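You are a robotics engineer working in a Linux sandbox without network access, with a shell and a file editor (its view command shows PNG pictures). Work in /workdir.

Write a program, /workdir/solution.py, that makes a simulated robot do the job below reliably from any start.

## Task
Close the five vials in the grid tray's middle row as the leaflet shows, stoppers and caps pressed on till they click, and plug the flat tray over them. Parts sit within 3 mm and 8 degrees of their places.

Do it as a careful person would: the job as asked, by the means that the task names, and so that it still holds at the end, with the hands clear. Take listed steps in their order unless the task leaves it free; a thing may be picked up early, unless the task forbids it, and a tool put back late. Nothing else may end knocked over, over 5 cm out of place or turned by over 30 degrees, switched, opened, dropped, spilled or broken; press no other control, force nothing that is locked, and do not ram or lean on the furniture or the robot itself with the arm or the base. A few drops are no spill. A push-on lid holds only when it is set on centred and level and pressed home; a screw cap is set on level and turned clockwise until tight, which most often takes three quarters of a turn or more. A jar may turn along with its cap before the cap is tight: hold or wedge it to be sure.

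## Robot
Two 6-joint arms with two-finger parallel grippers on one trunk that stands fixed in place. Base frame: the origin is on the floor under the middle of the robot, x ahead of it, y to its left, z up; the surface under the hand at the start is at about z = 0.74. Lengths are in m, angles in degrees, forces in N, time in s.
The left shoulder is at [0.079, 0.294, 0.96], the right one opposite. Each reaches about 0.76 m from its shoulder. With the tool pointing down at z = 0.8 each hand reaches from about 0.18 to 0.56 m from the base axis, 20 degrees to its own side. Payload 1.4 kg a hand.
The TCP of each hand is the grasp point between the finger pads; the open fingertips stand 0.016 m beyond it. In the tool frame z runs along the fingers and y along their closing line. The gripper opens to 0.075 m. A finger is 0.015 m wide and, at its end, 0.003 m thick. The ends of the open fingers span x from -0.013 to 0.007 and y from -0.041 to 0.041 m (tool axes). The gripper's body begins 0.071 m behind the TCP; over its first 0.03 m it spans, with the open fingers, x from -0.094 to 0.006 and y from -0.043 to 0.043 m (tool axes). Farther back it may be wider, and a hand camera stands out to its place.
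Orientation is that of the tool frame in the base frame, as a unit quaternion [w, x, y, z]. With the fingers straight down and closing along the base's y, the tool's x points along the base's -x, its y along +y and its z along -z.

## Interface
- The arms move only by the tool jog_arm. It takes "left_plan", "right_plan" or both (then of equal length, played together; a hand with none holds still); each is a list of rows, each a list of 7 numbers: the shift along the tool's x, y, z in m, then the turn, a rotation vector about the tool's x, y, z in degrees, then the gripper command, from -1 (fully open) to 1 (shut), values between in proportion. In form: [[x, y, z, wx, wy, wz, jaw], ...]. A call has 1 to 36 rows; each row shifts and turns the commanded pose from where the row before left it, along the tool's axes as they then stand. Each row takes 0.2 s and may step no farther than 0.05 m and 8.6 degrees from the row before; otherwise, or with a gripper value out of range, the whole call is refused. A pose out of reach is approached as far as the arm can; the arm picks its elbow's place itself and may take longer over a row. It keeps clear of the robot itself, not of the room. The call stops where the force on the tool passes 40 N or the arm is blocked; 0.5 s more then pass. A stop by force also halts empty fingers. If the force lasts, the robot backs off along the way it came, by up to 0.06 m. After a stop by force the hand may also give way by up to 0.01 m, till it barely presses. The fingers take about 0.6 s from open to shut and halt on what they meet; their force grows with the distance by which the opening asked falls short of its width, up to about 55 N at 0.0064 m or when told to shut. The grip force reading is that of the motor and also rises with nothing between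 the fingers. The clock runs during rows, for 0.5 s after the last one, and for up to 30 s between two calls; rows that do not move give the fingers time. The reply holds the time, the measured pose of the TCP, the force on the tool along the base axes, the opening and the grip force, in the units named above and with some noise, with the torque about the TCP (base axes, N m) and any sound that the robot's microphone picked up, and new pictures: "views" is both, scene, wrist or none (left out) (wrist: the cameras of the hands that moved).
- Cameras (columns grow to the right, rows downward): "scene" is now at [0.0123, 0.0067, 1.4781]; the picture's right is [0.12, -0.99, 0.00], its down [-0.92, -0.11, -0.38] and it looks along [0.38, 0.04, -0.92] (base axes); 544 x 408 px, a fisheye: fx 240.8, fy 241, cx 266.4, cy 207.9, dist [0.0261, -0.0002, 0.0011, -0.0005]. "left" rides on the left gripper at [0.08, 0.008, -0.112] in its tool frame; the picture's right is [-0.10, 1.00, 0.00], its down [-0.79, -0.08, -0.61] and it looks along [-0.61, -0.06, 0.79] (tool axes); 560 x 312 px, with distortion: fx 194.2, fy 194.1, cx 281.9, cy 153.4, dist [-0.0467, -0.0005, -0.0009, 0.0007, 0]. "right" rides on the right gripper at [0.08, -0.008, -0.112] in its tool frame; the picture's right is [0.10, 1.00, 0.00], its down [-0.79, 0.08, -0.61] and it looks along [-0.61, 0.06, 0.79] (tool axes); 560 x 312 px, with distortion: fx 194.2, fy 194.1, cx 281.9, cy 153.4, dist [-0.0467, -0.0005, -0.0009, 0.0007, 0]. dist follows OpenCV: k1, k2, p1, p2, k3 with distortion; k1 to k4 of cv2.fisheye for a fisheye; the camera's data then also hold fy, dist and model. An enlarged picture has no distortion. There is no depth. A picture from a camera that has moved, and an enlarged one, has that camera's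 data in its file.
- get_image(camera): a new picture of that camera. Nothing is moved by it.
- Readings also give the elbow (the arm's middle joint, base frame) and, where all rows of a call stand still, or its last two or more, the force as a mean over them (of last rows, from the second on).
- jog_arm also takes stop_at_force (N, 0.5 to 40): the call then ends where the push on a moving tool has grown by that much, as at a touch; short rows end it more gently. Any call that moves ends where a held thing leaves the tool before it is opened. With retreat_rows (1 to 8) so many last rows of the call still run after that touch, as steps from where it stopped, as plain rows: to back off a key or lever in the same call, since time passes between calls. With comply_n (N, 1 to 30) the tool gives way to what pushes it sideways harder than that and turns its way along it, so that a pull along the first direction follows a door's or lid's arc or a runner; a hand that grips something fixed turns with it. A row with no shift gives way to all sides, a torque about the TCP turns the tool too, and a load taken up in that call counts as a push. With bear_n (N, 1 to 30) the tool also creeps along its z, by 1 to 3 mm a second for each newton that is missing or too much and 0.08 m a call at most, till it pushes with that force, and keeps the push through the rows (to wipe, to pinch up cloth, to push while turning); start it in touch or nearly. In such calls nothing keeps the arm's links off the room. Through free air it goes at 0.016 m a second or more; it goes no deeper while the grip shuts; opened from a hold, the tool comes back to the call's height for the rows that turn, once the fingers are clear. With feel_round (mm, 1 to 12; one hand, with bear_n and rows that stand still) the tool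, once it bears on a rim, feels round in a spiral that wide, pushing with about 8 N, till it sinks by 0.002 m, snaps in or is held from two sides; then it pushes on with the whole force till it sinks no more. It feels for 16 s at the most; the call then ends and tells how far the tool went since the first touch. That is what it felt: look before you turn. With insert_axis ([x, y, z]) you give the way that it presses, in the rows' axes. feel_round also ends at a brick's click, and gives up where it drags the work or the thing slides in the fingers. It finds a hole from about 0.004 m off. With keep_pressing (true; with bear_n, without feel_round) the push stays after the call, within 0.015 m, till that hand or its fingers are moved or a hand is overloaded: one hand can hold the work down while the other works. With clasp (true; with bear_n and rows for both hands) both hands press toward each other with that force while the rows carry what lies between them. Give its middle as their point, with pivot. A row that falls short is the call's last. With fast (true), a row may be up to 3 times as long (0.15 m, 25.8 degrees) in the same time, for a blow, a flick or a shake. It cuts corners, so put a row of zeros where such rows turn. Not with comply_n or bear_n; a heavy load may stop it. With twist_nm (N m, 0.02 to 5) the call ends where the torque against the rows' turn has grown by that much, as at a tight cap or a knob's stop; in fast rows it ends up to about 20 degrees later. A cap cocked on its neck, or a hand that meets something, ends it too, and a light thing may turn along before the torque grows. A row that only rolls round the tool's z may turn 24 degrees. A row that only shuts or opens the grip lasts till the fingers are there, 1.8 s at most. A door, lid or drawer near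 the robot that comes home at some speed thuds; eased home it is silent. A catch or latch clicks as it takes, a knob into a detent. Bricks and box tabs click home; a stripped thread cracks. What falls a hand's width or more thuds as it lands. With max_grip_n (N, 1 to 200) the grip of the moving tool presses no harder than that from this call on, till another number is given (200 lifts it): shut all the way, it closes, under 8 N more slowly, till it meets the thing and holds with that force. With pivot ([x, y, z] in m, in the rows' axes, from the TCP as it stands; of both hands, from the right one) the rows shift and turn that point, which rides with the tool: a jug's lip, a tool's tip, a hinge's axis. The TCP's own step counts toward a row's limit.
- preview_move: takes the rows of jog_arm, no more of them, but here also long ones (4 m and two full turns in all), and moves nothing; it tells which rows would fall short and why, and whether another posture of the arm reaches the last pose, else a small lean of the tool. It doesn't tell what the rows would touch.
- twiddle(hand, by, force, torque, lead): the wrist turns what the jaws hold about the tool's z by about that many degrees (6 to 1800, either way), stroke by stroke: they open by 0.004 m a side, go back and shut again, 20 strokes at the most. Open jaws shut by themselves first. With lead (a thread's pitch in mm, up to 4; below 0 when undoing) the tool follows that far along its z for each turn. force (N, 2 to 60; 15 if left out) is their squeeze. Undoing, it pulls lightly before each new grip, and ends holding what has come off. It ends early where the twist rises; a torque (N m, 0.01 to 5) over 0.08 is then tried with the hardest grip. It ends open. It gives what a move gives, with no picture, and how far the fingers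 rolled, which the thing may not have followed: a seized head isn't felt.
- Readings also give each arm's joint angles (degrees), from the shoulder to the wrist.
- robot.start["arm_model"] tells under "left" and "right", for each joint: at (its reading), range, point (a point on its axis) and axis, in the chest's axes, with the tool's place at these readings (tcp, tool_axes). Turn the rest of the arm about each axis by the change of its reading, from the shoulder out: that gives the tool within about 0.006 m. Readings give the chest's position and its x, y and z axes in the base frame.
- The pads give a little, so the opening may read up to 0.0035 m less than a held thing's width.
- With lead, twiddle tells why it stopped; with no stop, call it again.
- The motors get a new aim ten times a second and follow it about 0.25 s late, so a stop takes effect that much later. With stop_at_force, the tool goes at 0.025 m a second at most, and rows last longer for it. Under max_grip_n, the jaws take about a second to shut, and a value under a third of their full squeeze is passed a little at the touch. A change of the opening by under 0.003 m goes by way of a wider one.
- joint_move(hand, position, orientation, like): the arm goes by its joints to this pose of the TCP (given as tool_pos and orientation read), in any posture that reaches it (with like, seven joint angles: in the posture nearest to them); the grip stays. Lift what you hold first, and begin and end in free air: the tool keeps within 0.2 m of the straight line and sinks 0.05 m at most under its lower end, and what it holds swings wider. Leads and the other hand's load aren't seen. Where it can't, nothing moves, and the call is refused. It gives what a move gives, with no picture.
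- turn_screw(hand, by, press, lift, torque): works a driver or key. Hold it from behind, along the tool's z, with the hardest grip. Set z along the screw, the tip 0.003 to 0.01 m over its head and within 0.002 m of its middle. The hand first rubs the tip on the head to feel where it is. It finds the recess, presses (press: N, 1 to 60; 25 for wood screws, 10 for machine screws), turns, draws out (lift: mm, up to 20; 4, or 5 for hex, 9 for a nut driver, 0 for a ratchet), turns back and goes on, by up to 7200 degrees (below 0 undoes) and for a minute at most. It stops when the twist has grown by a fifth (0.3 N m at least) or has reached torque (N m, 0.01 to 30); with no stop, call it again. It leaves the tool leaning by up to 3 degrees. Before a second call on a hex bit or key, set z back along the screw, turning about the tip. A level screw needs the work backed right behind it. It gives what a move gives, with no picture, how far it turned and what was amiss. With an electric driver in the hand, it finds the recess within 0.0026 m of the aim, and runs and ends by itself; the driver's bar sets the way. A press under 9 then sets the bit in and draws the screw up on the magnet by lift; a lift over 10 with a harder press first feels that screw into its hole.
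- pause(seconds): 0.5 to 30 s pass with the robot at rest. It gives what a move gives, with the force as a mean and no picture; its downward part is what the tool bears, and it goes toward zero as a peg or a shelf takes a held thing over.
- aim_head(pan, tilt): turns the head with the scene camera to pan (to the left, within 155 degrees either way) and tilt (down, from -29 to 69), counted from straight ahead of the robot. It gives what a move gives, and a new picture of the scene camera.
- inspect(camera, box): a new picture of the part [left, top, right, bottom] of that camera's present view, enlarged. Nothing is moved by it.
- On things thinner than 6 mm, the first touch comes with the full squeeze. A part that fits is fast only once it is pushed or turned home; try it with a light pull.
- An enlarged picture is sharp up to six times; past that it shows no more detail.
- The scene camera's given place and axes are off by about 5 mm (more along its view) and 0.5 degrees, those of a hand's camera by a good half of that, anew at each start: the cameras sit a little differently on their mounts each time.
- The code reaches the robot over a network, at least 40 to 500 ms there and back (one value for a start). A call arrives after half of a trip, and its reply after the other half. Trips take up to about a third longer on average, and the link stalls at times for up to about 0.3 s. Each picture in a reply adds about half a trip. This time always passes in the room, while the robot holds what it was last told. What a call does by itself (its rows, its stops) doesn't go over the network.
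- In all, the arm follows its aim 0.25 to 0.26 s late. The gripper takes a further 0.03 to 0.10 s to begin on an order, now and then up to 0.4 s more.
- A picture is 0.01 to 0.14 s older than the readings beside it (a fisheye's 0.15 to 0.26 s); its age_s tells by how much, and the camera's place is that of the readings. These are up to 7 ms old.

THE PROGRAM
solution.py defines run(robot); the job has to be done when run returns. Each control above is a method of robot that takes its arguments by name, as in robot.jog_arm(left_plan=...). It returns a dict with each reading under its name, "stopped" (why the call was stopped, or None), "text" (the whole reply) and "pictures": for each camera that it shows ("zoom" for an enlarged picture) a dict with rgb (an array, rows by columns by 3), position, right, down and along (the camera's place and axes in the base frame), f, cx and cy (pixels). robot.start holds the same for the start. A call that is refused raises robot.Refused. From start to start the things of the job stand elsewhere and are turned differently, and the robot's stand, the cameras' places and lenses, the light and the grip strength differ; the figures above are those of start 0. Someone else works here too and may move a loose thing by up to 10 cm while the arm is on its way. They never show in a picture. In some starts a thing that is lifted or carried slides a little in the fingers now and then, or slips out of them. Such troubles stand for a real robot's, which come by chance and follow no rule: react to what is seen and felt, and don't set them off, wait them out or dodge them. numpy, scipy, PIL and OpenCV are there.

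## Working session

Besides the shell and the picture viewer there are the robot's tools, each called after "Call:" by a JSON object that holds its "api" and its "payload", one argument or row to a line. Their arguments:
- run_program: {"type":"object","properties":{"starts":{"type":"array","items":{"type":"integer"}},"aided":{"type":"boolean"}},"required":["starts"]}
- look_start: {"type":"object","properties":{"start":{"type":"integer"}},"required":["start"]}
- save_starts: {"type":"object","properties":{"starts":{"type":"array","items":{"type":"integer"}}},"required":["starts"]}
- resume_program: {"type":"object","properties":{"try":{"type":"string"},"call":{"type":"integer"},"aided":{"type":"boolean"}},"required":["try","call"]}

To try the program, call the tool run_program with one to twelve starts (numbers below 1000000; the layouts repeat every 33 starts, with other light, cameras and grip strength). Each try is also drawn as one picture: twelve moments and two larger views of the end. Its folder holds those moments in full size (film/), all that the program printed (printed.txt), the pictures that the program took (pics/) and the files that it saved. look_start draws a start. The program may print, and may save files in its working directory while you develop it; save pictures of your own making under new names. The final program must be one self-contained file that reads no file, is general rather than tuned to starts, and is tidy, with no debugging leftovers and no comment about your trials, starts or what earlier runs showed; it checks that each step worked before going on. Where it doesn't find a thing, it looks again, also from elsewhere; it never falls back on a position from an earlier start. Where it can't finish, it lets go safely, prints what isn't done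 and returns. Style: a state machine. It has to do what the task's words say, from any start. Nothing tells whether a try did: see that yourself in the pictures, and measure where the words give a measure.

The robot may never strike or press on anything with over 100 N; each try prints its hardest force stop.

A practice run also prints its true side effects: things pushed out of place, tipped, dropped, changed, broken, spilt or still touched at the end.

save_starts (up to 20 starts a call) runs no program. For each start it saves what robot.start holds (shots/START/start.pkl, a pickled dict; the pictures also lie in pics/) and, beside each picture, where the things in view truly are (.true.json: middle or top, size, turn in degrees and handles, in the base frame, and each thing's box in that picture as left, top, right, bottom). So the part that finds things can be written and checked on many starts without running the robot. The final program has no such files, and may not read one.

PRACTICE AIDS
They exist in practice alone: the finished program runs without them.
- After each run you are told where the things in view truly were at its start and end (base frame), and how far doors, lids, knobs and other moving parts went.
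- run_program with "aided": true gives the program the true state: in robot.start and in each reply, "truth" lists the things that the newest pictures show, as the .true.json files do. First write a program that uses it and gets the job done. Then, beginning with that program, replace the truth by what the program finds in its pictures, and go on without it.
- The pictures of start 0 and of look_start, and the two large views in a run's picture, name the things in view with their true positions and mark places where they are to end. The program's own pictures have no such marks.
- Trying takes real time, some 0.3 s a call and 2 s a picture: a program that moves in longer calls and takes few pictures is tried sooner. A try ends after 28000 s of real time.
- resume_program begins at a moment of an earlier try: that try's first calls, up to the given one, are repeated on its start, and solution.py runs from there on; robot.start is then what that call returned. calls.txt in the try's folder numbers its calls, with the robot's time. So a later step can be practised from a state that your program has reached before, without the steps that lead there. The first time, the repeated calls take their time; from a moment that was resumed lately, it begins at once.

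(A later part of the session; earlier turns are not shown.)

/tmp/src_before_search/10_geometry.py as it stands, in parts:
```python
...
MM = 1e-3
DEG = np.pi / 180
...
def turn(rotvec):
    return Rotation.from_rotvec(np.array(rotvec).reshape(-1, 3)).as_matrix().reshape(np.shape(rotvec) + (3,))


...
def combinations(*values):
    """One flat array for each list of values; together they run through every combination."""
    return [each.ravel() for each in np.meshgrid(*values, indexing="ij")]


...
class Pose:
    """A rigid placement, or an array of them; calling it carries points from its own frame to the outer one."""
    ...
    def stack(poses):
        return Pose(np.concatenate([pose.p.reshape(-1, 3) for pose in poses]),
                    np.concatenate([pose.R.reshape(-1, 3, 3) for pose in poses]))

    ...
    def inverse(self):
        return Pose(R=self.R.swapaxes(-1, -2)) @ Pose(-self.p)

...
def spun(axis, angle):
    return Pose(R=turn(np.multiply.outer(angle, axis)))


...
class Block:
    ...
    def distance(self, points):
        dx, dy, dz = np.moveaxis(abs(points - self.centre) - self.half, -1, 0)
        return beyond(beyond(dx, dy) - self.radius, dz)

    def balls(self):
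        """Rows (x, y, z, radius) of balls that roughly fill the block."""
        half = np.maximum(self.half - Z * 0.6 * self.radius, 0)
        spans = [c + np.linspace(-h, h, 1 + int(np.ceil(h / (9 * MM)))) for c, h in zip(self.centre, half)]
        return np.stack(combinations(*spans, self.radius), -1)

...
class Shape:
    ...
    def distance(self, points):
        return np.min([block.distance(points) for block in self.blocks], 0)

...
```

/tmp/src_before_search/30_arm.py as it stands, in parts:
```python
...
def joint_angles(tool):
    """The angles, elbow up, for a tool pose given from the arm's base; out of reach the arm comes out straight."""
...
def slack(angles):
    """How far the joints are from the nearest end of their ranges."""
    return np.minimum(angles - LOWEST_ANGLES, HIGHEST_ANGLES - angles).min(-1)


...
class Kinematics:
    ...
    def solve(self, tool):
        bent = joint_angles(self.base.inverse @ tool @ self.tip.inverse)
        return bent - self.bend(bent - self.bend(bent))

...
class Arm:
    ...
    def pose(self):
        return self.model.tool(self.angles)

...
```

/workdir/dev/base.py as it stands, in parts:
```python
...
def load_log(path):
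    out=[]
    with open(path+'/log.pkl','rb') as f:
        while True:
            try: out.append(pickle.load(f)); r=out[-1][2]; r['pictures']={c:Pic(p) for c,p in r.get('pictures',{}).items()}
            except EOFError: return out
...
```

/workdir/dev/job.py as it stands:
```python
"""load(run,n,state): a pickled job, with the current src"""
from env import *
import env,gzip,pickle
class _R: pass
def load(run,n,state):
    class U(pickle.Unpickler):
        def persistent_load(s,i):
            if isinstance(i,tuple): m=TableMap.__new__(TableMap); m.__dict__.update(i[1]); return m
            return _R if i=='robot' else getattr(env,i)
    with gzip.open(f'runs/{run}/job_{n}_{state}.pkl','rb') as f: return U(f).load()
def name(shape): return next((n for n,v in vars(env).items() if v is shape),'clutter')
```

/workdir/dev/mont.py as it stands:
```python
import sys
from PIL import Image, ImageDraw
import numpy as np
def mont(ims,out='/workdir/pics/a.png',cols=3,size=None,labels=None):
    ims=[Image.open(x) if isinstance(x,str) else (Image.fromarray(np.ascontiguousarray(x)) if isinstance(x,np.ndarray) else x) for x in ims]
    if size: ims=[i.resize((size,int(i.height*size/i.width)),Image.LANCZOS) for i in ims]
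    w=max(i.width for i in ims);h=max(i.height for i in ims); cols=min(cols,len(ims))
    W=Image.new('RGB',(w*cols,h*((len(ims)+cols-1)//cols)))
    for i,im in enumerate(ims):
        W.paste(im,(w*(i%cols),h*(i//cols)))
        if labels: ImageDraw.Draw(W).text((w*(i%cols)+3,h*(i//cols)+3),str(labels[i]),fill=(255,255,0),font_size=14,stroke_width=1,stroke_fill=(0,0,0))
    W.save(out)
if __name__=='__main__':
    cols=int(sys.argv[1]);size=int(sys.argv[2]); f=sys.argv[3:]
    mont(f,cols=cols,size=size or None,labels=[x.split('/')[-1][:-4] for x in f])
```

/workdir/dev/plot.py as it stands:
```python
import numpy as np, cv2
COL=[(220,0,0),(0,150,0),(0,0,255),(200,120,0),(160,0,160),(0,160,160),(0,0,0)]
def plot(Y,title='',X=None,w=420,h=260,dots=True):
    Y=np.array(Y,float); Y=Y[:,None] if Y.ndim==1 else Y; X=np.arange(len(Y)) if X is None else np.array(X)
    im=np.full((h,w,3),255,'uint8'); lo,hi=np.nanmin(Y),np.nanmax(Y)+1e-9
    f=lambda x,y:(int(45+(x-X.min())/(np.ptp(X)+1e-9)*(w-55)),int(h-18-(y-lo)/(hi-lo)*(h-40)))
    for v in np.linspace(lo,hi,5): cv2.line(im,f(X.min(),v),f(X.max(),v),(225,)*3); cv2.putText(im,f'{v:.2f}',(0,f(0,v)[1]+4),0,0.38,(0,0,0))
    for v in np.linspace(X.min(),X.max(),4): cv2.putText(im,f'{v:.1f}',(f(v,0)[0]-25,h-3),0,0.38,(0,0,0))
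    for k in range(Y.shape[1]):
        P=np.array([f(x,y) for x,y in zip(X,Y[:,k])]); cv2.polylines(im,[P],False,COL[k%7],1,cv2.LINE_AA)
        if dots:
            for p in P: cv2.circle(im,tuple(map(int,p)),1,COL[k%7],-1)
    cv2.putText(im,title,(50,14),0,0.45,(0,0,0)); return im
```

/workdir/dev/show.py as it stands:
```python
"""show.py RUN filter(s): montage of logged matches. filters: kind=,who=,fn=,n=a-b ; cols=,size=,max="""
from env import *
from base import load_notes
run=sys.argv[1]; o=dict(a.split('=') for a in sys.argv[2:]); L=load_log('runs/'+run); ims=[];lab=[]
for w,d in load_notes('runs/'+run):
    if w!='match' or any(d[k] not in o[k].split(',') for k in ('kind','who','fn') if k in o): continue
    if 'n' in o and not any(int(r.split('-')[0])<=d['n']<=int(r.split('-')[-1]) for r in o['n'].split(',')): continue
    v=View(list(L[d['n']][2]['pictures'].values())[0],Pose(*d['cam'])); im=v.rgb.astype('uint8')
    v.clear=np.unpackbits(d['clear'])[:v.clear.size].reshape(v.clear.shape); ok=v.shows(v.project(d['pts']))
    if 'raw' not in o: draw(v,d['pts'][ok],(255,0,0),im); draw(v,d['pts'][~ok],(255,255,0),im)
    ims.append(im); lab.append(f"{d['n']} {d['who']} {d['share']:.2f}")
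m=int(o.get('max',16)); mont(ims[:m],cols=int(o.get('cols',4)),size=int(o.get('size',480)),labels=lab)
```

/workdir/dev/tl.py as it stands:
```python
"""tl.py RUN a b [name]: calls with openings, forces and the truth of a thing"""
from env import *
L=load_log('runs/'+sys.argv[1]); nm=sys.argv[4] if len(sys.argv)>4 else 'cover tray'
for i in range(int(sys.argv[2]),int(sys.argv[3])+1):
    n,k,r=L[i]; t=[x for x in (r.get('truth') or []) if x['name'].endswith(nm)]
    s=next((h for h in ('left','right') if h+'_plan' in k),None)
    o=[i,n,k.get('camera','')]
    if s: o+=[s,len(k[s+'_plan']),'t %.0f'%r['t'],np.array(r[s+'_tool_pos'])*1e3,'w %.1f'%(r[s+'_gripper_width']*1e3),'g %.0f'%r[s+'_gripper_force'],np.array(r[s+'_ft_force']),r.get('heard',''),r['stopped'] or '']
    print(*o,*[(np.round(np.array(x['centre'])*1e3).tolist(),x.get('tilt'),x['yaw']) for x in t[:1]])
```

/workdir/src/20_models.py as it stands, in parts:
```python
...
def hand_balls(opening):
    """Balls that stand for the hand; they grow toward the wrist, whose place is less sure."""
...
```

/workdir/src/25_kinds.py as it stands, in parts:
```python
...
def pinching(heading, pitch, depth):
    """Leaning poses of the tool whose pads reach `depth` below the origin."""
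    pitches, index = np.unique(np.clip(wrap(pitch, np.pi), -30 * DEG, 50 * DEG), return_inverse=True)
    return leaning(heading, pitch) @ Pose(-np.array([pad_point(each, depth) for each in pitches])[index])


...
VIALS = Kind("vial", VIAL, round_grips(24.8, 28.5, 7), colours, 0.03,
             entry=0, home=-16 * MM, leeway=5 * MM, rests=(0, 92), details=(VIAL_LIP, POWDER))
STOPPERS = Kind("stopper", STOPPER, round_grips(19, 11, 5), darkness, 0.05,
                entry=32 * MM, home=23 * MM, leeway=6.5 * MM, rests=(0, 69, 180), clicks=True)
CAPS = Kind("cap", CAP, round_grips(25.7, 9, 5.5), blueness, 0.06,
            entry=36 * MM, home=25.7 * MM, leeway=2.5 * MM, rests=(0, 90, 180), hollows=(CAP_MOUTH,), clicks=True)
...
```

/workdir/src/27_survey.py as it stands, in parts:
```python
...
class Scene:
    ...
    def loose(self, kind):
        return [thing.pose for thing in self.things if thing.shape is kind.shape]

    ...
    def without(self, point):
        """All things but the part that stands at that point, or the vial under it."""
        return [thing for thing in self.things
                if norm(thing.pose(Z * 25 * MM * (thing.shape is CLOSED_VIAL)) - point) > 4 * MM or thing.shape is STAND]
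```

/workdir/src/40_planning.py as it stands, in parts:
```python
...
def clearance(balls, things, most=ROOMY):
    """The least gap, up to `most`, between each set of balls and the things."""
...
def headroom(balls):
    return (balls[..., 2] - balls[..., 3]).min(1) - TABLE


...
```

```bash
cd /workdir && export OMP_NUM_THREADS=1 OPENBLAS_NUM_THREADS=1 && cat > dev/t40.py <<'E'
"""t40.py RUN n: best tight grips of the loose parts"""
from job import *
j=load(sys.argv[1],int(sys.argv[2]),'choose'); k=j.kind
for part in j.scene.loose(k):
  things=j.scene.without(part.p)
  for arm in j.arms:
   print(arm.side,arm.base*1e3,arm.model.errors[:6]/DEG,arm.model.errors[17:20]*1e3)
   for depth in (5,2.5):
    for play in (14,8):
     hd,sl,ro=combinations(np.arange(-60,61,1)*DEG,np.arange(30,66,1)*DEG,np.array([0,-5,5,-10,10])*DEG)
     h={VIALS:28.5,STOPPERS:11,CAPS:9}[k]
     tools=pinching(hd,sl,depth*MM)+Z*h*MM+part.p; tools=tools@spun(Z,ro); q=arm.model.solve(tools); ok=np.flatnonzero(slack(q)>-6*DEG)
     if not len(ok): continue
     hand=hand_balls(k.grips.widths[0]+play*MM); b=arm.model.balls(q[ok],hand)
     g=clearance(b,things); hr=headroom(b[:,np.flatnonzero(hand[:,2]<-0.03)])
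     for ms,mr in ((0,0),(-5,0),(0,11),(-5,11)):
      v=np.where((slack(q[ok])>ms*DEG)&(abs(ro[ok])<=mr*DEG),np.minimum(g,hr),-1); n=v.argmax(); i=ok[n]
      w=min(things,key=lambda t:clearance(b[n][None],[t])[0]); ball=(w.shape.distance(w.pose.inverse(b[n][:,:3]))-b[n][:,3]).argmin()
      if v[n]>-1: print(depth,play,'hd %.1f sl %.1f roll %.0f slack %.1f gap %.1f %s head %.1f'%(hd[i]/DEG,sl[i]/DEG,ro[i]/DEG,slack(q[i])/DEG,g[n]*1e3,name(w.shape),hr[n]*1e3),hand[ball]*1e3)
E
cd dev; python3 t40.py 024_start19 802; python3 t40.py 029_start1 1000; python3 - <<'E'
from env import *
L=load_log('runs/024_start19')
for n,k,r in L[:900]:
    t=[x for x in (r.get('truth') or []) if x['name'].endswith('stopper') and x['centre'][0]>0.69 and abs(x['centre'][1])<0.05]
    if t: print(t,[x for x in r['truth'] if 'grid' in x['name']]); break
print(L[0][2]['arm_model']['left']['range'] if 'arm_model' in L[0][2] else L[0][2].keys())
E
```

```text
left [ 60.  300.  960.1] [-0.4  0.1  0.1  0.6  0.6  2. ] [-1.5 -0.6 -0.2]
5 14 hd -31.0 sl 56.0 roll 0 slack 0.1 gap -6.1 TRAY head -1.4 [  6.5 -25.3 -16.    2. ]
5 14 hd -31.0 sl 56.0 roll 0 slack 0.1 gap -6.1 TRAY head -1.4 [  6.5 -25.3 -16.    2. ]
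5 14 hd -35.0 sl 57.0 roll -5 slack 0.5 gap -4.7 TRAY head -4.8 [  6.5 -25.3 -16.    2. ]
5 14 hd -34.0 sl 56.0 roll -5 slack -3.2 gap -4.2 TRAY head -1.9 [  6.5 -25.3 -16.    2. ]
5 8 hd -31.0 sl 56.0 roll 0 slack 0.1 gap -5.7 TRAY head -1.4 [  6.5 -22.3 -16.    2. ]
5 8 hd -31.0 sl 56.0 roll 0 slack 0.1 gap -5.7 TRAY head -1.4 [  6.5 -22.3 -16.    2. ]
5 8 hd -34.0 sl 57.0 roll -5 slack 1.4 gap -4.8 TRAY head -4.8 [  6.5 -22.3 -16.    2. ]
5 8 hd -34.0 sl 56.0 roll -5 slack -3.2 gap -4.4 TRAY head -1.9 [  6.5 -22.3 -16.    2. ]
2.5 14 hd -31.0 sl 56.0 roll 0 slack 1.1 gap -3.6 TRAY head 1.1 [  6.5 -25.3 -16.    2. ]
2.5 14 hd -32.0 sl 55.0 roll 0 slack -4.8 gap -3.2 TRAY head 3.9 [  6.5 -25.3 -16.    2. ]
2.5 14 hd -35.0 sl 57.0 roll -5 slack 1.6 gap -2.7 TRAY head -2.3 [  6.5 -16.5 -16.    1.9]
2.5 14 hd -35.0 sl 56.0 roll -5 slack -3.2 gap -2.3 TRAY head 0.5 [  6.5 -16.5 -16.    1.9]
2.5 8 hd -31.0 sl 56.0 roll 0 slack 1.1 gap -3.6 TRAY head 1.1 [  6.5 -22.3 -16.    2. ]
2.5 8 hd -32.0 sl 55.0 roll 0 slack -4.8 gap -3.1 TRAY head 3.9 [  6.5 -22.3 -16.    2. ]
2.5 8 hd -35.0 sl 57.0 roll -5 slack 1.6 gap -2.4 TRAY head -2.3 [  6.5 -22.3 -16.    2. ]
2.5 8 hd -35.0 sl 56.0 roll -5 slack -3.2 gap -2.0 TRAY head 0.5 [  6.5 -22.3 -16.    2. ]
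right [  60.  -300.   960.1] [-0.1 -0.8  0.3 -1.1 -1.   2.9] [-11.1   2.3  -0.5]
5 14 hd 7.0 sl 64.0 roll 0 slack 1.1 gap -23.6 TRAY head -23.9 [  70.     0.  -122.    14.9]
5 14 hd 33.0 sl 60.0 roll 0 slack -4.0 gap -22.7 TRAY head -12.7 [  70.     0.  -122.    14.9]
5 14 hd 24.0 sl 60.0 roll 10 slack 0.0 gap -21.8 TRAY head -13.2 [  70.     0.  -122.    14.9]
5 14 hd 18.0 sl 59.0 roll 10 slack -4.9 gap -19.2 TRAY head -10.4 [  70.     0.  -122.    14.9]
5 8 hd 7.0 sl 64.0 roll 0 slack 1.1 gap -23.6 TRAY head -23.9 [  70.     0.  -122.    14.9]
5 8 hd 33.0 sl 60.0 roll 0 slack -4.0 gap -22.7 TRAY head -12.7 [  70.     0.  -122.    14.9]
5 8 hd 24.0 sl 60.0 roll 10 slack 0.0 gap -21.8 TRAY head -13.2 [  70.     0.  -122.    14.9]
5 8 hd 18.0 sl 59.0 roll 10 slack -4.9 gap -19.2 TRAY head -10.4 [  70.     0.  -122.    14.9]
2.5 14 hd 6.0 sl 64.0 roll 0 slack 1.1 gap -22.4 TRAY head -21.5 [  70.     0.  -122.    14.9]
2.5 14 hd 15.0 sl 60.0 roll 0 slack -3.2 gap -20.3 TRAY head -10.3 [  70.     0.  -122.    14.9]
2.5 14 hd 19.0 sl 60.0 roll 10 slack 1.3 gap -19.4 TRAY head -10.8 [  70.     0.  -122.    14.9]
2.5 14 hd 15.0 sl 59.0 roll 10 slack -4.8 gap -16.8 TRAY head -8.0 [  87.   -12.  -115.    10.4]
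2.5 8 hd 6.0 sl 64.0 roll 0 slack 1.1 gap -22.4 TRAY head -21.5 [  70.     0.  -122.    14.9]
2.5 8 hd 15.0 sl 60.0 roll 0 slack -3.2 gap -20.3 TRAY head -10.3 [  70.     0.  -122.    14.9]
2.5 8 hd 19.0 sl 60.0 roll 10 slack 1.3 gap -19.4 TRAY head -10.8 [  70.     0.  -122.    14.9]
2.5 8 hd 15.0 sl 59.0 roll 10 slack -4.8 gap -16.8 TRAY head -8.0 [  87.   -12.  -115.    10.4]
left [ 60.1 300.3 960. ] [ 1.  -0.1 -0.3 -0.3 -2.7 -1.8] [-4.6  3.9 -0.7]
right [  60.1 -299.7  960. ] [ 0.3 -1.1  0.1 -4.3 -1.  -1.1] [-20.5   4.5  -0.2]
5 14 hd 29.0 sl 47.0 roll 0 slack 4.2 gap 2.5 STAND head 22.0 [  6.5 -19.8 -70.    3.2]
5 14 hd 31.0 sl 46.0 roll 0 slack -4.0 gap 3.5 STAND head 24.8 [  6.5 -19.8 -70.    3.2]
5 14 hd 29.0 sl 45.0 roll -10 slack 0.2 gap 6.3 STAND head 27.2 [  6.5 -19.8 -48.    2.7]
5 14 hd 32.0 sl 45.0 roll -10 slack -4.7 gap 7.1 STAND head 27.2 [  6.5 -19.8 -70.    3.2]
5 8 hd 31.0 sl 47.0 roll 0 slack 1.3 gap 2.5 STAND head 22.0 [  6.5 -16.9 -48.    2.7]
5 8 hd 31.0 sl 46.0 roll 0 slack -4.0 gap 2.9 STAND head 24.8 [  6.5 -16.9 -48.    2.7]
5 8 hd 32.0 sl 46.0 roll -10 slack 1.1 gap 5.7 STAND head 24.4 [  6.5 -16.9 -70.    3.2]
5 8 hd 32.0 sl 45.0 roll -10 slack -4.7 gap 6.5 STAND head 27.2 [  6.5 -16.9 -48.    2.7]
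2.5 14 hd 31.0 sl 47.0 roll 0 slack 1.3 gap 4.0 STAND head 24.5 [  6.5 -19.8 -48.    2.7]
2.5 14 hd 34.0 sl 47.0 roll 0 slack -4.8 gap 4.9 STAND head 24.5 [  6.5 -19.8 -70.    3.2]
2.5 14 hd 32.0 sl 46.0 roll -10 slack 0.8 gap 7.9 STAND head 26.9 [  6.5 -19.8 -48.    2.7]
2.5 14 hd 35.0 sl 46.0 roll -10 slack -4.9 gap 8.6 STAND head 26.9 [  6.5 -19.8 -70.    3.2]
2.5 8 hd 34.0 sl 48.0 roll 0 slack 0.4 gap 3.8 STAND head 21.7 [  6.5 -16.9 -70.    3.2]
2.5 8 hd 34.0 sl 47.0 roll 0 slack -4.8 gap 4.5 STAND head 24.5 [  6.5 -16.9 -48.    2.7]
2.5 8 hd 34.0 sl 47.0 roll -10 slack 2.4 gap 6.6 STAND head 24.1 [  6.5  16.9 -48.    2.7]
2.5 8 hd 34.0 sl 46.0 roll -10 slack -2.6 gap 6.7 STAND head 26.9 [  6.5  16.9 -48.    2.7]
[{'name': 'long grey stopper', 'centre': [0.715, 0.005, 0.746], 'size': [0.019, 0.019, 0.013], 'yaw': 103.0, 'tilt': 0, 'foot_top_z': [0.74, 0.753]}] [{'name': 'long white grid tray', 'centre': [0.62, -0.07, 0.754], 'size': [0.274, 0.128, 0.028], 'yaw': -90.0, 'tilt': 0, 'foot_top_z': [0.74, 0.768]}]
[[-148.0, 173.0], [-88.0, 118.0], [0.0, 0.0], [2.0, 175.0], [-88.0, 88.0], [2.0, 178.0], [-118.0, 118.0]]
```

```bash
cd /workdir && awk '/CHOOSE cover/{f=1} f' runs/029_start16/printed.txt | cut -c1-230 | head -30; echo ======; awk '/CHOOSE cover/{f=1} f' runs/029_start10/printed.txt | cut -c1-230 | head -32
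```

```text
#934 t=1132 CHOOSE cover [3 3 3 3 3]
   plan right seat table cost 7.9 part [ 689.9 -244.3  766.6] tilt 88 slant 90 [-33.6 -23.1  60.7] [ 15.  61. -21.   5. -19.  23.] [ 35.  46.   5.  10.  38. -38.]
#934 t=1132 PICK cover [3 3 3 3 3]
    #936 cover [-1.   1.6 -1.3] [-1.6  1.7  0.2] tilt 89.7 0.97 195 [ 9.6 -2.6 -1.6] 90 0.6
#946 t=1163 SET_DOWN cover [3 3 3 3 3]
    #949 cover [ 0.3 -4.6 -1.8] [-0.4  0.6 -0.4] tilt 89.1 0.93 276 [ 7.8 -3.1  2.2] 89 -0.1
    lower (-0.0 -0.2 10.2|0) (0.1 0.1 7.9|1) (-0.2 -0.3 6.3|1) (0.1 -0.2 4.6|1) (0.0 0.1 1.4|0) (0.6 -0.4 0.6|0) (1.5 -0.9 -0.7|1) (1.9 -1.6 -1.8|2) (2.1 -1.5 -2.6|1) (2.9 -1.0 -3.9|3) turn 2.0 w 15.7
#962 t=1194 SURVEY cover [3 3 3 3 3]
    #972 tray [-4.9  0.1  6.5] [-0.1 -0.6 -0.1] tilt 0.6 1.0 156
   seen [0, 0, 0, 1] tray [653.9   4.2 768. ] 96.3
#972 t=1203 CHOOSE cover [3 3 3 3 3]
   plan right seat table cost 9.8 part [478.6  88.5 768.3] tilt 91 slant 90 [ -7.1 -26.4  60.7] [ 43.  54. -19.  37.  19. -38.] [  5.  29.  24.  38.  28. -78.]
#972 t=1203 PICK cover [3 3 3 3 3]
    #975 cover [-0.7  1.9 -0.7] [1.1 0.7 0.5] tilt 90.2 0.99 161 [ 5.4 -1.4  0.4] 90 0.3
#982 t=1248 SET_DOWN cover [3 3 3 3 3]
set_down: the cover has slipped out of the fingers
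#983 t=1252 RECOVER cover [3 3 3 3 3]
    #984 !! None stopped in row 1 (right hand): the held thing left the tool; the commanded pose is now the measured one
recover: the right arm stopped short (stopped in row 1 (right hand): the held thing left the tool; the commanded pose is now the measured one)
#984 t=1253 RECOVER cover [3 3 3 3 3]
#986 t=1256 SURVEY cover [3 3 3 3 3]
    #995 tray [-4.7 -0.   6. ] [-0.1 -0.5 -0.1] tilt 0.5 1.0 156
   seen [0, 0, 0, 1] tray [653.4   3.8 768. ] 96.3
#995 t=1262 CHOOSE cover [3 3 3 3 3]
   plan right seat 2 cost 3.7 part [ 460.9 -225.9  769.7] tilt 90 slant 90 [-23.  -32.   60.7] [  3.  28.  22.  43.  -3. 100.] [ 42.  81. -21. -57. -37. -84.]
#995 t=1262 PICK cover [3 3 3 3 3]
    #997 cover [ 1.2  2.4 -1.8] [ 0.9 -0.7  0.9] tilt 91.0 0.99 155 [ 6.6 -2.   0.2] 90 0.0
#1004 t=1282 CARRY cover [3 3 3 3 3]
    #1007 cover [-1.7  0.5  0. ] [-0.1  0.5  0. ] tilt 3.4 0.85 282 [ 7.5 -3.4  0.4] 2 -0.0
#1007 t=1293 ALIGN cover [3 3 3 3 3]
======
#892 t=1116 CHOOSE cover [3 3 3 3 3]
   plan right seat air cost 8.3 part [ 559.  -355.1  746.2] tilt 2 slant 40 [ 8.9  0.  67.1] [-5. 41.  6.  5. -5.  7.] [ 16.  45. -22.  41.  49.  -0.]
#892 t=1116 PICK cover [3 3 3 3 3]
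    #894 cover [-0.  -0.4  0.5] [ 0.7 -1.1  0.3] tilt 2.7 0.91 240 [-4.7 -5.6  1.2] 2 0.2
#900 t=1144 HAND_OVER cover [3 3 3 3 3]
    #902 cover [ 0.3  0.1 -0.1] [-0.4  0.8  0.1] tilt 38.5 0.78 257 [-5.8 -4.3  2.3] 37 0.2
    #905 cover [-1.  -0.3 -5.3] [-0.5 -0.6 -0.5] tilt 38.2 0.73 92 [-7.2 -4.4 -2.5] 38 -0.7
   plan left seat 2 cost 4.4 part [453.5 -17.1 869.7] tilt 39 slant 90 [-64.2 -27.9  60.7] [-25.  25.  14.  -1.  -5. -76.] [-39.  75.  -5. -70.  54. -88.]
#915 t=1184 CARRY cover [3 3 3 3 3]
    #917 cover [-4.  -1.6 -3. ] [ 0.6  1.3 -0.9] tilt 7.9 0.84 281 [-6.7 -5.4 -0.3] 7 -0.3
#917 t=1188 ALIGN cover [3 3 3 3 3]
    #919 cover [-3.4  0.4 -3. ] [ 0.5  1.4 -0.8] tilt 0.2 0.91 311 [-7.1 -3.5  0.1] 2 -0.3
    #919 tray [-1.7 -1.7 -0. ] [ 0.  -0.  -0.2] tilt 0.0 0.05 2
align: the grid tray has been moved
#919 t=1194 RECOVER cover [3 3 3 3 3]
#921 t=1201 SURVEY cover [3 3 3 3 3]
    #931 tray [-1.4 -0.   1.7] [-0.4  0.2 -0.3] tilt 0.5 0.99 159
   seen [0, 0, 0, 0] tray [659.1 -71.6 768. ] 102.2
#931 t=1213 CHOOSE cover [3 3 3 3 3]
   plan left seat table cost 9.7 part [659.1 -71.6 757.7] tilt 0 slant 91 [-63.7 -27.   62.2] [-41.  81. -19. -64.  65. -86.] [ -7.  55. -19.  28. -12. -44.]
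#931 t=1213 SET_DOWN cover [3 3 3 3 3]
    #933 cover [ 7.3 -3.5 -3.9] [-0.5 -1.3  1. ] tilt 63.3 0.69 176 [-0.7 -5.1 -3.8] 63 0.6
    lower (0.2 -0.2 13.2|-0) (0.3 0.3 10.8|0) (-0.1 0.2 8.8|0) (-0.8 0.3 7.0|1) (-0.4 0.3 4.7|0) (-0.1 -0.2 1.9|-1) (0.6 -0.9 1.0|-0) (0.1 0.1 -0.8|1) (-0.0 0.0 -2.3|-0) (-0.3 -0.4 -5.2|0) (-0.3 -0.4 -5.7|3) (-0.4 -0.3 -5.8|5) tur
#949 t=1256 SURVEY cover [3 3 3 3 3]
    #958 tray [-1.4  0.   1.8] [-0.4  0.2 -0.3] tilt 0.5 0.99 159
   seen [0, 0, 0, 1] tray [659.2 -71.4 768. ] 102.3
#958 t=1262 CHOOSE cover [3 3 3 3 3]
   plan left seat 2 cost 3.4 part [500.  167.9 743. ] tilt 65 slant 90 [ 21.  -32.   60.7] [-12.  48.  -7.  32. -16. -46.] [-44.  90. -41. -48.  57. -88.]
#958 t=1262 PICK cover [3 3 3 3 3]
    #960 cover [ 0.4 -0.7 -5.1] [-0.5 -0.5 -0.3] tilt 64.5 0.98 164 [-4.6 -5.9 -4.2] 66 -0.1
#967 t=1283 CARRY cover [3 3 3 3 3]
    #969 cover [-2.  -2.8 -2.4] [0.4 1.7 0.1] tilt 4.8 0.85 304 [-4.8 -4.1  0.6] 4 0.4
```

```bash
cd /workdir/dev && export OMP_NUM_THREADS=1 OPENBLAS_NUM_THREADS=1; python3 tl.py 029_start16 975 986; python3 tl.py 029_start10 915 921 "grid tray";  python3 tl.py 029_start10 915 921; python3 - <<'E'
from env import *
for run in sorted(glob.glob('runs/029_start*')):
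    L=load_log(run); last=None; out=[]
    for i,(n,k,r) in enumerate(L):
        t=[x for x in (r.get('truth') or []) if 'grid' in x['name']]
        if t:
            p=np.r_[np.array(t[0]['centre'][:2])*1e3,t[0]['yaw']*2]
            if last is not None and abs(p-last).max()>2.5: out.append((i,(p-last).round().tolist()))
            if last is None or abs(p-last).max()>2.5: last=p
    print(run,out)
E
python3 show.py 029_start10 n=917,919 cols=2 size=544
```

```text
975 get_image right ([438.0, 91.0, 767.0], 90, -89.0)
976 jog_arm  right 3 t 1240 [411.7  72.6 823. ] w 30.5 g 0 [0.8 1.3 2.1]   ([438.0, 91.0, 767.0], 90, -89.0)
977 jog_arm  right 2 t 1241 [411.9  72.8 820.1] w 30.5 g 0 [-7.5 -6.3  1.3]   ([438.0, 91.0, 767.0], 90, -89.0)
978 jog_arm  right 6 t 1243 [411.7  72.3 795.8] w 30.5 g 0 [-0.3  0.7  2.5]   ([438.0, 91.0, 767.0], 90, -89.0)
979 jog_arm  right 2 t 1244 [411.5  72.7 790.7] w 30.5 g 0 [-0.2  0.   2.6]   ([438.0, 91.0, 767.0], 90, -89.0)
980 jog_arm  right 2 t 1245 [411.4  72.5 788.7] w 30.5 g 0 [-0.4  0.3  2.8]   ([438.0, 91.0, 767.0], 90, -89.0)
981 jog_arm  right 3 t 1246 [411.5  72.7 788.5] w 15.9 g 56 [4.1 4.6 5.9]   ([438.0, 91.0, 767.0], 91, -89.0)
982 jog_arm  right 4 t 1248 [409.   70.6 798.3] w 15.9 g 56 [ 0.5  1.  -6.7]   ([434.0, 87.0, 774.0], 90, -89.0)
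983 jog_arm  right 21 t 1252 [ 390.2 -228.   825.5] w 0.1 g 43 [ 4.4  0.1 -1. ]   ([421.0, -221.0, 767.0], 90, -91.0)
984 jog_arm  right 1 t 1253 [ 389.9 -228.   824.3] w 0.1 g 43 [ 2.6 -0.1 -1. ]  stopped in row 1 (right hand): the held thing left the tool; the commanded pose is now the measured one ([421.0, -221.0, 767.0], 90, -91.0)
985 jog_arm  right 1 t 1254 [ 389.9 -228.   824.3] w 0.1 g 43 [ 1.3 -0.2 -0.9]   ([421.0, -221.0, 767.0], 90, -91.0)
986 jog_arm  right 7 t 1256 [ 390.6 -227.7  853. ] w 0.1 g 43 [ 0.   0.  -3.2]   ([421.0, -221.0, 767.0], 90, -91.0)
915 jog_arm  right 33 t 1184 [ 177.5 -532.3  995.8] w 67.5 g 0 [ 2.  -5.   1.7]   ([641.0, -67.0, 754.0], 0, -86.0)
916 jog_arm  left 17 t 1188 [609.2 -10.9 862.7] w 15.6 g 52 [-4.9  4.   1.9]   ([663.0, -67.0, 754.0], 0, -78.0)
917 inspect scene ([663.0, -67.0, 754.0], 0, -78.0)
918 jog_arm  left 7 t 1194 [613.3  -8.1 838.3] w 15.6 g 52 [-5.2  3.5  3.4]   ([663.0, -67.0, 754.0], 0, -78.0)
919 inspect scene ([663.0, -67.0, 754.0], 0, -78.0)
920 jog_arm  left 2 t 1199 [614.   -9.7 834.3] w 15.6 g 53 [-5.5  5.2  3.4]   ([663.0, -67.0, 754.0], 0, -78.0)
921 jog_arm  left 7 t 1201 [613.5  -7.9 856.7] w 15.6 g 52 [ 2.9 -1.6 -1.5]   ([663.0, -67.0, 754.0], 0, -78.0)
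915 jog_arm  right 33 t 1184 [ 177.5 -532.3  995.8] w 67.5 g 0 [ 2.  -5.   1.7]   ([475.0, -25.0, 888.0], 39, 45.0)
916 jog_arm  left 17 t 1188 [609.2 -10.9 862.7] w 15.6 g 52 [-4.9  4.   1.9]   ([635.0, -69.0, 828.0], 7, 92.0)
917 inspect scene ([635.0, -68.0, 828.0], 7, 92.0)
918 jog_arm  left 7 t 1194 [613.3  -8.1 838.3] w 15.6 g 52 [-5.2  3.5  3.4]   ([646.0, -66.0, 813.0], 2, 95.0)
919 inspect scene ([646.0, -66.0, 813.0], 2, 95.0)
920 jog_arm  left 2 t 1199 [614.   -9.7 834.3] w 15.6 g 53 [-5.5  5.2  3.4]   ([647.0, -65.0, 808.0], 1, 95.0)
921 jog_arm  left 7 t 1201 [613.5  -7.9 856.7] w 15.6 g 52 [ 2.9 -1.6 -1.5]   ([645.0, -64.0, 827.0], 2, 95.0)
runs/029_start0 []
runs/029_start1 []
runs/029_start10 [(916, [23.0, 0.0, 16.0])]
runs/029_start13 []
runs/029_start14 []
runs/029_start16 [(234, [5.0, -2.0, -2.0]), (340, [3.0, 1.0, 2.0])]
runs/029_start2 [(304, [3.0, -1.0, -2.0])]
runs/029_start3 []
runs/029_start4 []
runs/029_start5 [(1868, [2.0, 3.0, 0.0]), (1890, [3.0, 3.0, 0.0]), (1910, [2.0, 3.0, 0.0]), (1954, [0.0, -4.0, 0.0])]
runs/029_start7 []
```

View /workdir/pics/a.png

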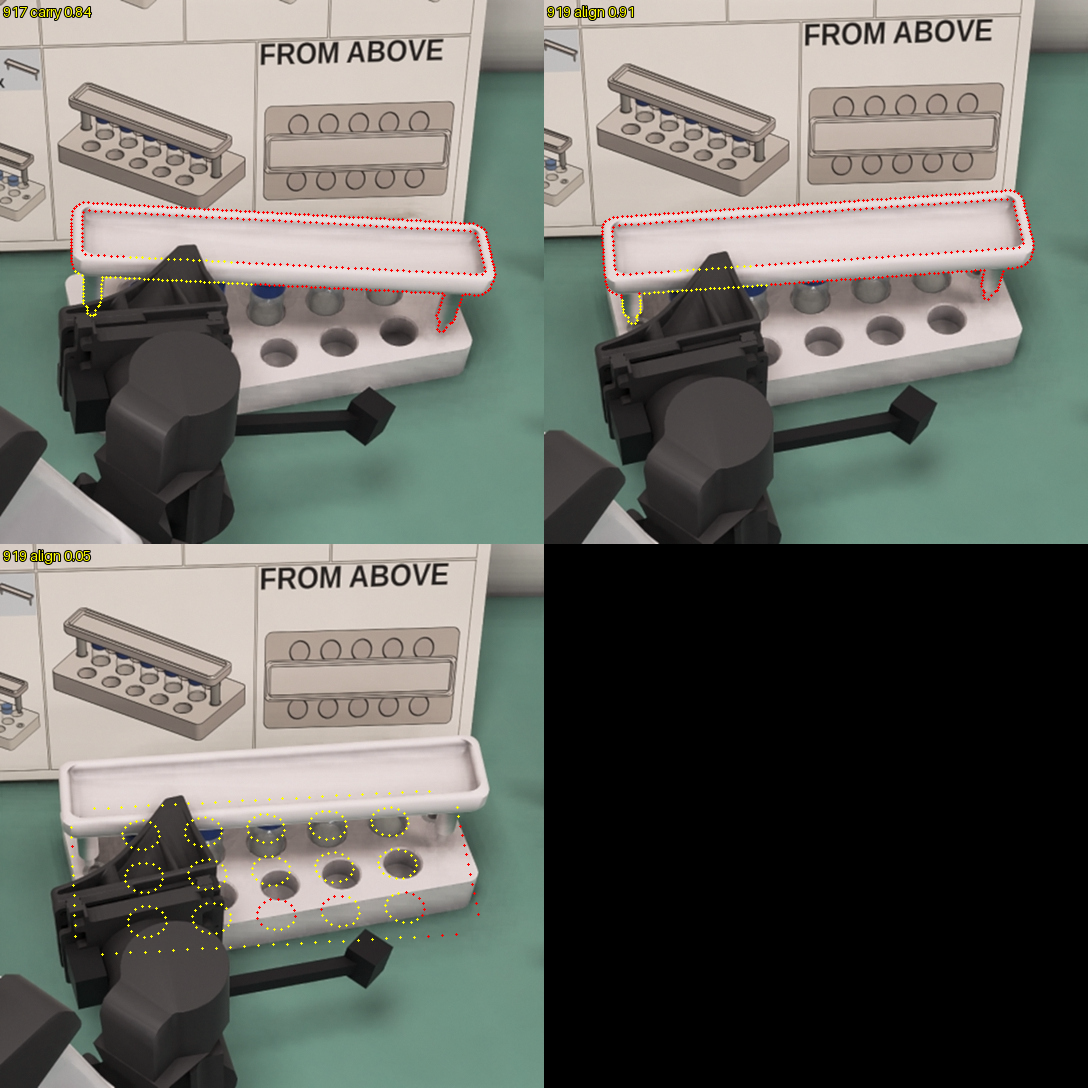

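```bash
cd /workdir/dev && export OMP_NUM_THREADS=1 OPENBLAS_NUM_THREADS=1; cat > t41.py <<'E'
"""commanded vs read joint angles after long moves"""
from env import *
import pickle
out=[]
for run in sorted(glob.glob('runs/029_start*')+glob.glob('runs/024_start*')):
    L=load_log(run); st=L[0][2]; aim={}; base={}
    def rd(r,s):
        w,x,y,z=r[s+'_orientation']; return Pose(r[s+'_tool_pos'],Rotation.from_quat([x,y,z,w]).as_matrix())
    for s in ('left','right'):
        aim[s]=rd(st,s); J=np.array(st['arm_model'][s]['point'])+st['chest position']; base[s]=np.r_[J[0,:2],J[1,2]]
    for i,(n,k,r) in enumerate(L):
        s=next((h for h in ('left','right') if h+'_plan' in k),None)
        if not s: continue
        path=[aim[s]]
        for row in k[s+'_plan']: aim[s]=aim[s]@Pose(row[:3],turn(np.array(row[3:6])*DEG)); path.append(aim[s])
        if r['stopped'] or 'out of reach' in r['text']: aim[s]=rd(r,s); continue
        q=joint_angles(Pose.stack(path)+-base[s]); qr=joint_angles(rd(r,s)+-base[s])
        cover=r[s+'_gripper_force']>45 and r[s+'_gripper_width']>0.01
        out.append((run,i,s,cover,q,qr,(rd(r,s).p-aim[s].p),r[s+'_gripper_width']))
        if cover and len(path)>9: print(run[5:],i,s,len(path),'w %.0f'%(r[s+'_gripper_width']*1e3),(q[-1]/DEG).round(),(qr-q[-1])/DEG,(rd(r,s).p-aim[s].p)*1e3)
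pickle.dump(out,open('/tmp/lag.pkl','wb'))
d=np.array([np.r_[(o[5]-o[4][-1])/DEG,o[6]*1e3] for o in out if not o[3] and len(o[4])>9]); print(d.mean(0),d.std(0),d.min(0),d.max(0))
E
python3 t41.py
```

```text
024_start11 996 right 33 w 54 [ 23.  59. -48.  65.  34. -61.] [-0.  -1.7  2.6 -0.2 -1.4  0.8] [-5.  -6.2  1.1]
024_start11 998 right 10 w 54 [ 24.  62. -44.  58.  37. -61.] [ 0.  -1.   1.2  0.6 -1.6  0.6] [-3.6 -5.9  0.6]
024_start12 945 right 37 w 54 [ 37.  40. -17.  60.  53. -56.] [-0.  -0.4  0.6  1.3 -2.1  0.2] [-2.3 -8.  -3.3]
024_start12 961 left 15 w 54 [-18.  60. -44.  45. -49.  53.] [ 0.2  0.8 -1.9  2.1  0.5 -0.5] [-0.2  3.1 -0.9]
024_start12 963 left 10 w 54 [-18.  63. -39.  37. -51.  53.] [ 0.1  0.4 -1.2  2.6  2.3 -0.3] [-0.8  6.7 -4.1]
024_start15 982 left 37 w 54 [ -6.  55. -49.  69. -45.  71.] [ 0.1 -0.2  1.1 -0.8  2.8 -1.1] [ 0.5  8.  -7.7]
024_start17 895 right 33 w 54 [ 36.  38. -14.  58.  53. -59.] [-0.2 -0.3  0.4 -0.2 -2.4  0.9] [ 3.5 -5.8 -3.7]
024_start17 902 right 37 w 54 [-62.   3.   8.  69.   4.  -6.] [ 0.1  0.3  0.2 -0.5  0.3 -0.6] [ 1.5 -1.1 -2. ]
024_start17 912 right 35 w 54 [ 15.  13.  18.  20.  42. -66.] [ 0.1 -0.2  0.3  1.9 -1.9  1. ] [-5.1 -5.7 -6.5]
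024_start17 926 left 17 w 54 [  1.  53. -33.  69. -56.  86.] [-0.2 -0.5  1.5 -1.9  2.2 -1.2] [-0.   3.2 -6.6]
024_start18 956 right 37 w 54 [ 33.  53. -41.  49.  27. -51.] [ 0.3 -0.   0.4  1.1 -1.3  0.9] [-5.  -4.  -4.8]
024_start6 1059 right 35 w 54 [ 37.  38. -14.  56.  52. -58.] [ 0.1 -0.6  1.1 -0.8 -2.5  0.8] [ 1.9 -4.6 -4.3]
024_start6 1075 left 15 w 54 [ -6.  59. -45.  58. -57.  76.] [-0.  -0.9  1.5 -0.3  2.3 -0.6] [-1.9  5.1 -4.1]
024_start6 1077 left 10 w 54 [ -6.  59. -34.  45. -59.  75.] [ 0.1 -0.6  2.  -0.   2.4 -0.4] [-5.2  6.2 -9.3]
024_start8 1012 right 37 w 54 [ 34.  15. -10.  41.  24.  29.] [-0.   0.5 -0.2  3.5 -1.6 -0.9] [ -4.4  -8.8 -11.3]
024_start8 1013 right 12 w 54 [38. 19. 31. -7. 35. 34.] [ 0.4  0.2 -0.   2.  -1.8 -0.1] [-2.5 -3.3 -8.3]
024_start8 1027 left 37 w 16 [-38.  42.  -3. -27.  40.  70.] [-0.3 -0.4  0.9  3.8 -2.4 -3.4] [ -5.7  -6.3 -17.2]
024_start8 1028 left 11 w 16 [-45.  68. -11. -56.  54.  90.] [-0.6 -0.5  0.9  1.4 -0.2 -2. ] [-4.4 -4.3 -4.7]
024_start8 1030 left 10 w 16 [-44.  79. -19. -63.  56.  95.] [-0.5 -0.5  0.8  1.8  0.  -2.4] [-3.3 -3.7 -5.5]
024_start8 1044 left 10 w 16 [-44.  89. -29. -77.  53. 103.] [-0.5 -0.4 -0.4  1.4  1.2 -1.7] [-1.7 -4.   1. ]
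024_start8 1046 left 10 w 16 [-44.  90. -30. -77.  53. 104.] [-0.5 -0.8 -0.3  0.9  1.1 -1.8] [-1.  -3.6  5. ]
024_start8 1048 left 10 w 16 [-44.  90. -30. -77.  53. 104.] [-0.5 -0.9 -0.7  1.1  1.2 -1.5] [-0.8 -4.9  7.9]
024_start8 1052 left 10 w 16 [-45.  76. -15. -60.  54.  91.] [-0.4  0.6  0.2 -1.2  0.4 -0.8] [-4.  -1.2 -5.1]
024_start8 1071 left 10 w 16 [-45.  80. -20. -61.  54.  92.] [-0.4  0.1 -0.1  1.4  0.4 -1.6] [-2.8 -2.4 -5.8]
024_start9 992 right 31 w 54 [ 50.  39. -28.  55. -11.  44.] [ 0.  -1.   1.5  0.2  0.7 -1. ] [-5.7 -4.  -0.1]
024_start9 1007 left 37 w 16 [-60.  47. -17. -32.  50.  89.] [ 0.1  0.7 -1.2  3.6 -1.4 -3.8] [  2.8  -5.5 -11.3]
024_start9 1008 left 11 w 16 [-60.  69. -14. -57.  50.  89.] [ 0.   0.5 -1.5  3.2 -0.2 -2.7] [ 1.9 -3.8 -6.5]
024_start9 1010 left 10 w 16 [-60.  79. -20. -65.  51.  94.] [-0.   0.2 -0.7  3.1 -0.4 -3. ] [ 1.2 -3.3 -8.2]
029_start0 987 right 29 w 53 [20. 16. 37. -4. 43. 30.] [ 0.  -0.2  0.1  2.4 -2.4 -1.1] [-2.2 -5.9 -7.7]
029_start0 1005 left 37 w 16 [-58.  56.  -6. -48.  56.  87.] [ 0.1  0.1  0.2  2.5 -0.9 -1.8] [ 0.8 -1.  -9.5]
029_start0 1008 left 10 w 16 [-58.  75. -11. -65.  57.  91.] [ 0.1  0.2  0.1  1.8 -0.7 -2.2] [ 0.8 -0.6 -7.9]
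029_start10 901 right 30 w 54 [ 16.  45. -22.  41.  49.   0.] [-0.1 -1.1  2.3 -1.4 -1.8  0.3] [-0.7 -4.9 -4.9]
029_start10 916 left 18 w 16 [-39.  63.   1. -64.  54. -88.] [-0.3 -0.1  0.6  4.4 -0.5  2.2] [ -3.9  -2.2 -20.7]
029_start10 922 left 37 w 16 [ 18.  19.   3.  22.  24. -23.] [-0.3 -0.1  1.1 -0.1  1.  -0.9] [-3.6 -1.7 -5.7]
029_start10 923 left 19 w 16 [64.  1. 12. 69. -0. 30.] [ 0.2 -0.4  0.4 -0.9  0.2 -0.5] [-0.3  1.8 -0.3]
029_start10 932 left 28 w 16 [ -7.  51. -21.  32. -13. -45.] [-0.1 -0.6  1.5  0.1  1.8  1. ] [-6.2  5.  -5.6]
029_start10 968 left 37 w 16 [-44.  77. -32. -45.  57. -89.] [-0.4  0.3  0.3  2.9  0.   0.9] [ -4.   -3.2 -16.5]
029_start10 984 left 10 w 16 [-43.  90. -41. -52.  56. -87.] [-0.5  0.5  0.2  1.   0.7  0.5] [ -4.3  -1.6 -11.5]
029_start13 904 left 37 w 54 [ -2.  56. -40.  74. -56.  85.] [ 0.1 -0.4  0.3  0.6  2.7 -0.5] [-2.6  7.3 -3.5]
029_start13 907 left 10 w 54 [ -3.  57. -29.  58. -59.  85.] [ 0.2  0.7 -1.5  1.9  2.8  0.1] [-0.2  8.2 -5.1]
029_start14 996 left 29 w 16 [-49.  66.  -5. -62.  49.  85.] [-0.  -0.4  0.6  2.8 -0.6 -0.9] [-0.6 -0.8 -7.8]
029_start16 947 right 37 w 16 [ 27.  36. -47.  66.  12. -12.] [-0.  -1.3  2.5 -0.1 -1.1  1. ] [-5.  -5.5 -4. ]
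029_start16 948 right 20 w 16 [ 36.  42.   3.  16.  37. -39.] [ 0.1 -0.8  0.7  1.8 -1.5  0.4] [-4.8 -7.  -1.2]
029_start16 1005 right 37 w 16 [ 30.  40.  -0. -10. -27. -31.] [ 0.  -0.1  0.4  3.3  1.1  1.9] [ -9.3  -0.4 -12.7]
029_start16 1006 right 15 w 16 [ 42.  70. -15. -53. -36. -85.] [-0.  -0.  -0.1  3.6  0.6  1.5] [ -0.2   0.9 -11.5]
029_start16 1030 right 10 w 16 [ 42.  83. -23. -57. -36. -86.] [-0.1 -0.4  0.4 -0.1 -0.2  0.7] [ 0.4 -1.6  1.9]
029_start2 995 right 37 w 54 [ 16.  41. -18.  42.  50.  -4.] [-0.2 -0.7  1.2 -0.3 -2.2 -0.3] [ 0.5 -6.1 -4.7]
029_start2 1010 left 15 w 15 [-49.  68. -11. -62.  49.  94.] [-0.3  0.1  0.6  1.7 -0.7 -2.1] [ -2.1  -3.5 -10.6]
029_start2 1030 left 10 w 15 [-49.  79. -17. -66.  50.  96.] [-0.2  0.8 -0.9 -1.7  0.2 -0.9] [-1.  -1.6  0.9]
029_start3 946 right 37 w 54 [  33.    5.   47.  -11.   53. -101.] [-0.2 -0.4  0.2  3.5 -1.8  0.8] [ -2.9  -8.3 -11.3]
029_start3 961 left 33 w 16 [-44.  60.  10. -70.  65. -89.] [ 0.3  0.3 -0.6  2.3 -0.7  1.3] [ 3.1 -0.2 -8.4]
029_start3 963 left 37 w 16 [53.  9. 11. 46.  8. -8.] [-0.2  0.3  0.3 -0.3  0.4 -1.3] [ 0.9 -0.7 -2.9]
029_start3 973 left 37 w 16 [-27.  17.  18.  35.  -8.  18.] [-0.   0.4 -0.3  1.5  0.7 -0.7] [-4.2  3.8 -2.1]
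029_start3 974 left 10 w 16 [-39.  25.  18.  26.  -8.  19.] [ 0.2  0.3 -0.6  1.8  0.6 -0.6] [-1.6  4.7 -0.4]
029_start3 1008 right 37 w 16 [15. 19. 32. -9. 44. 54.] [-0.   0.1 -0.2  3.5 -2.5 -2.4] [ -2.   -5.9 -11.7]
029_start3 1027 left 22 w 54 [ -7.  67. -57.  63. -61.  75.] [ 0.   1.  -2.2  0.8  2.9 -1. ] [ 4.6  5.6 -4.4]
029_start3 1029 left 10 w 54 [ -8.  64. -39.  45. -62.  75.] [ 0.1  2.  -3.   3.   2.1 -0.1] [ 0.8  5.4 -9.9]
029_start3 1048 left 10 w 54 [ -7.  63. -33.  38. -60.  74.] [-0.1  0.9 -2.6  0.5 -2.  -0.3] [ 4.9 -5.3  8.5]
029_start3 1050 left 10 w 54 [ -7.  63. -32.  38. -60.  74.] [-0.1  1.1 -3.1  0.9 -2.4 -0.3] [ 5.1 -6.5 10. ]
029_start3 1052 left 10 w 54 [ -7.  63. -32.  38. -59.  74.] [-0.   0.2 -1.9 -0.7 -3.3 -0.4] [ 6.3 -7.8 15.3]
029_start4 926 right 32 w 54 [ 24.  64. -51.  54.  51. -58.] [ 0.   0.5 -0.7  2.3 -2.1  0.1] [-2.9 -6.  -6.4]
029_start7 924 right 33 w 54 [ 28.  62. -51.  49.  40. -41.] [ 0.1 -0.2  0.5  1.8 -2.   0.5] [-3.8 -7.1 -5.6]
029_start7 926 right 10 w 54 [ 29.  63. -41.  36.  42. -41.] [-0.   0.7 -1.4  3.2 -2.2 -0. ] [-1.7 -7.5 -5.9]
[-0.  -0.1  0.1 -0.   0.  -0.  -0.1  0.   0.1] [0.2 0.4 0.6 0.7 0.5 0.6 2.2 1.9 2.2] [-1.2 -1.7 -2.8 -2.4 -1.2 -2.  -6.3 -7.4 -7.1] [0.9 1.6 3.2 2.  1.3 1.9 7.  5.2 6.6]
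```

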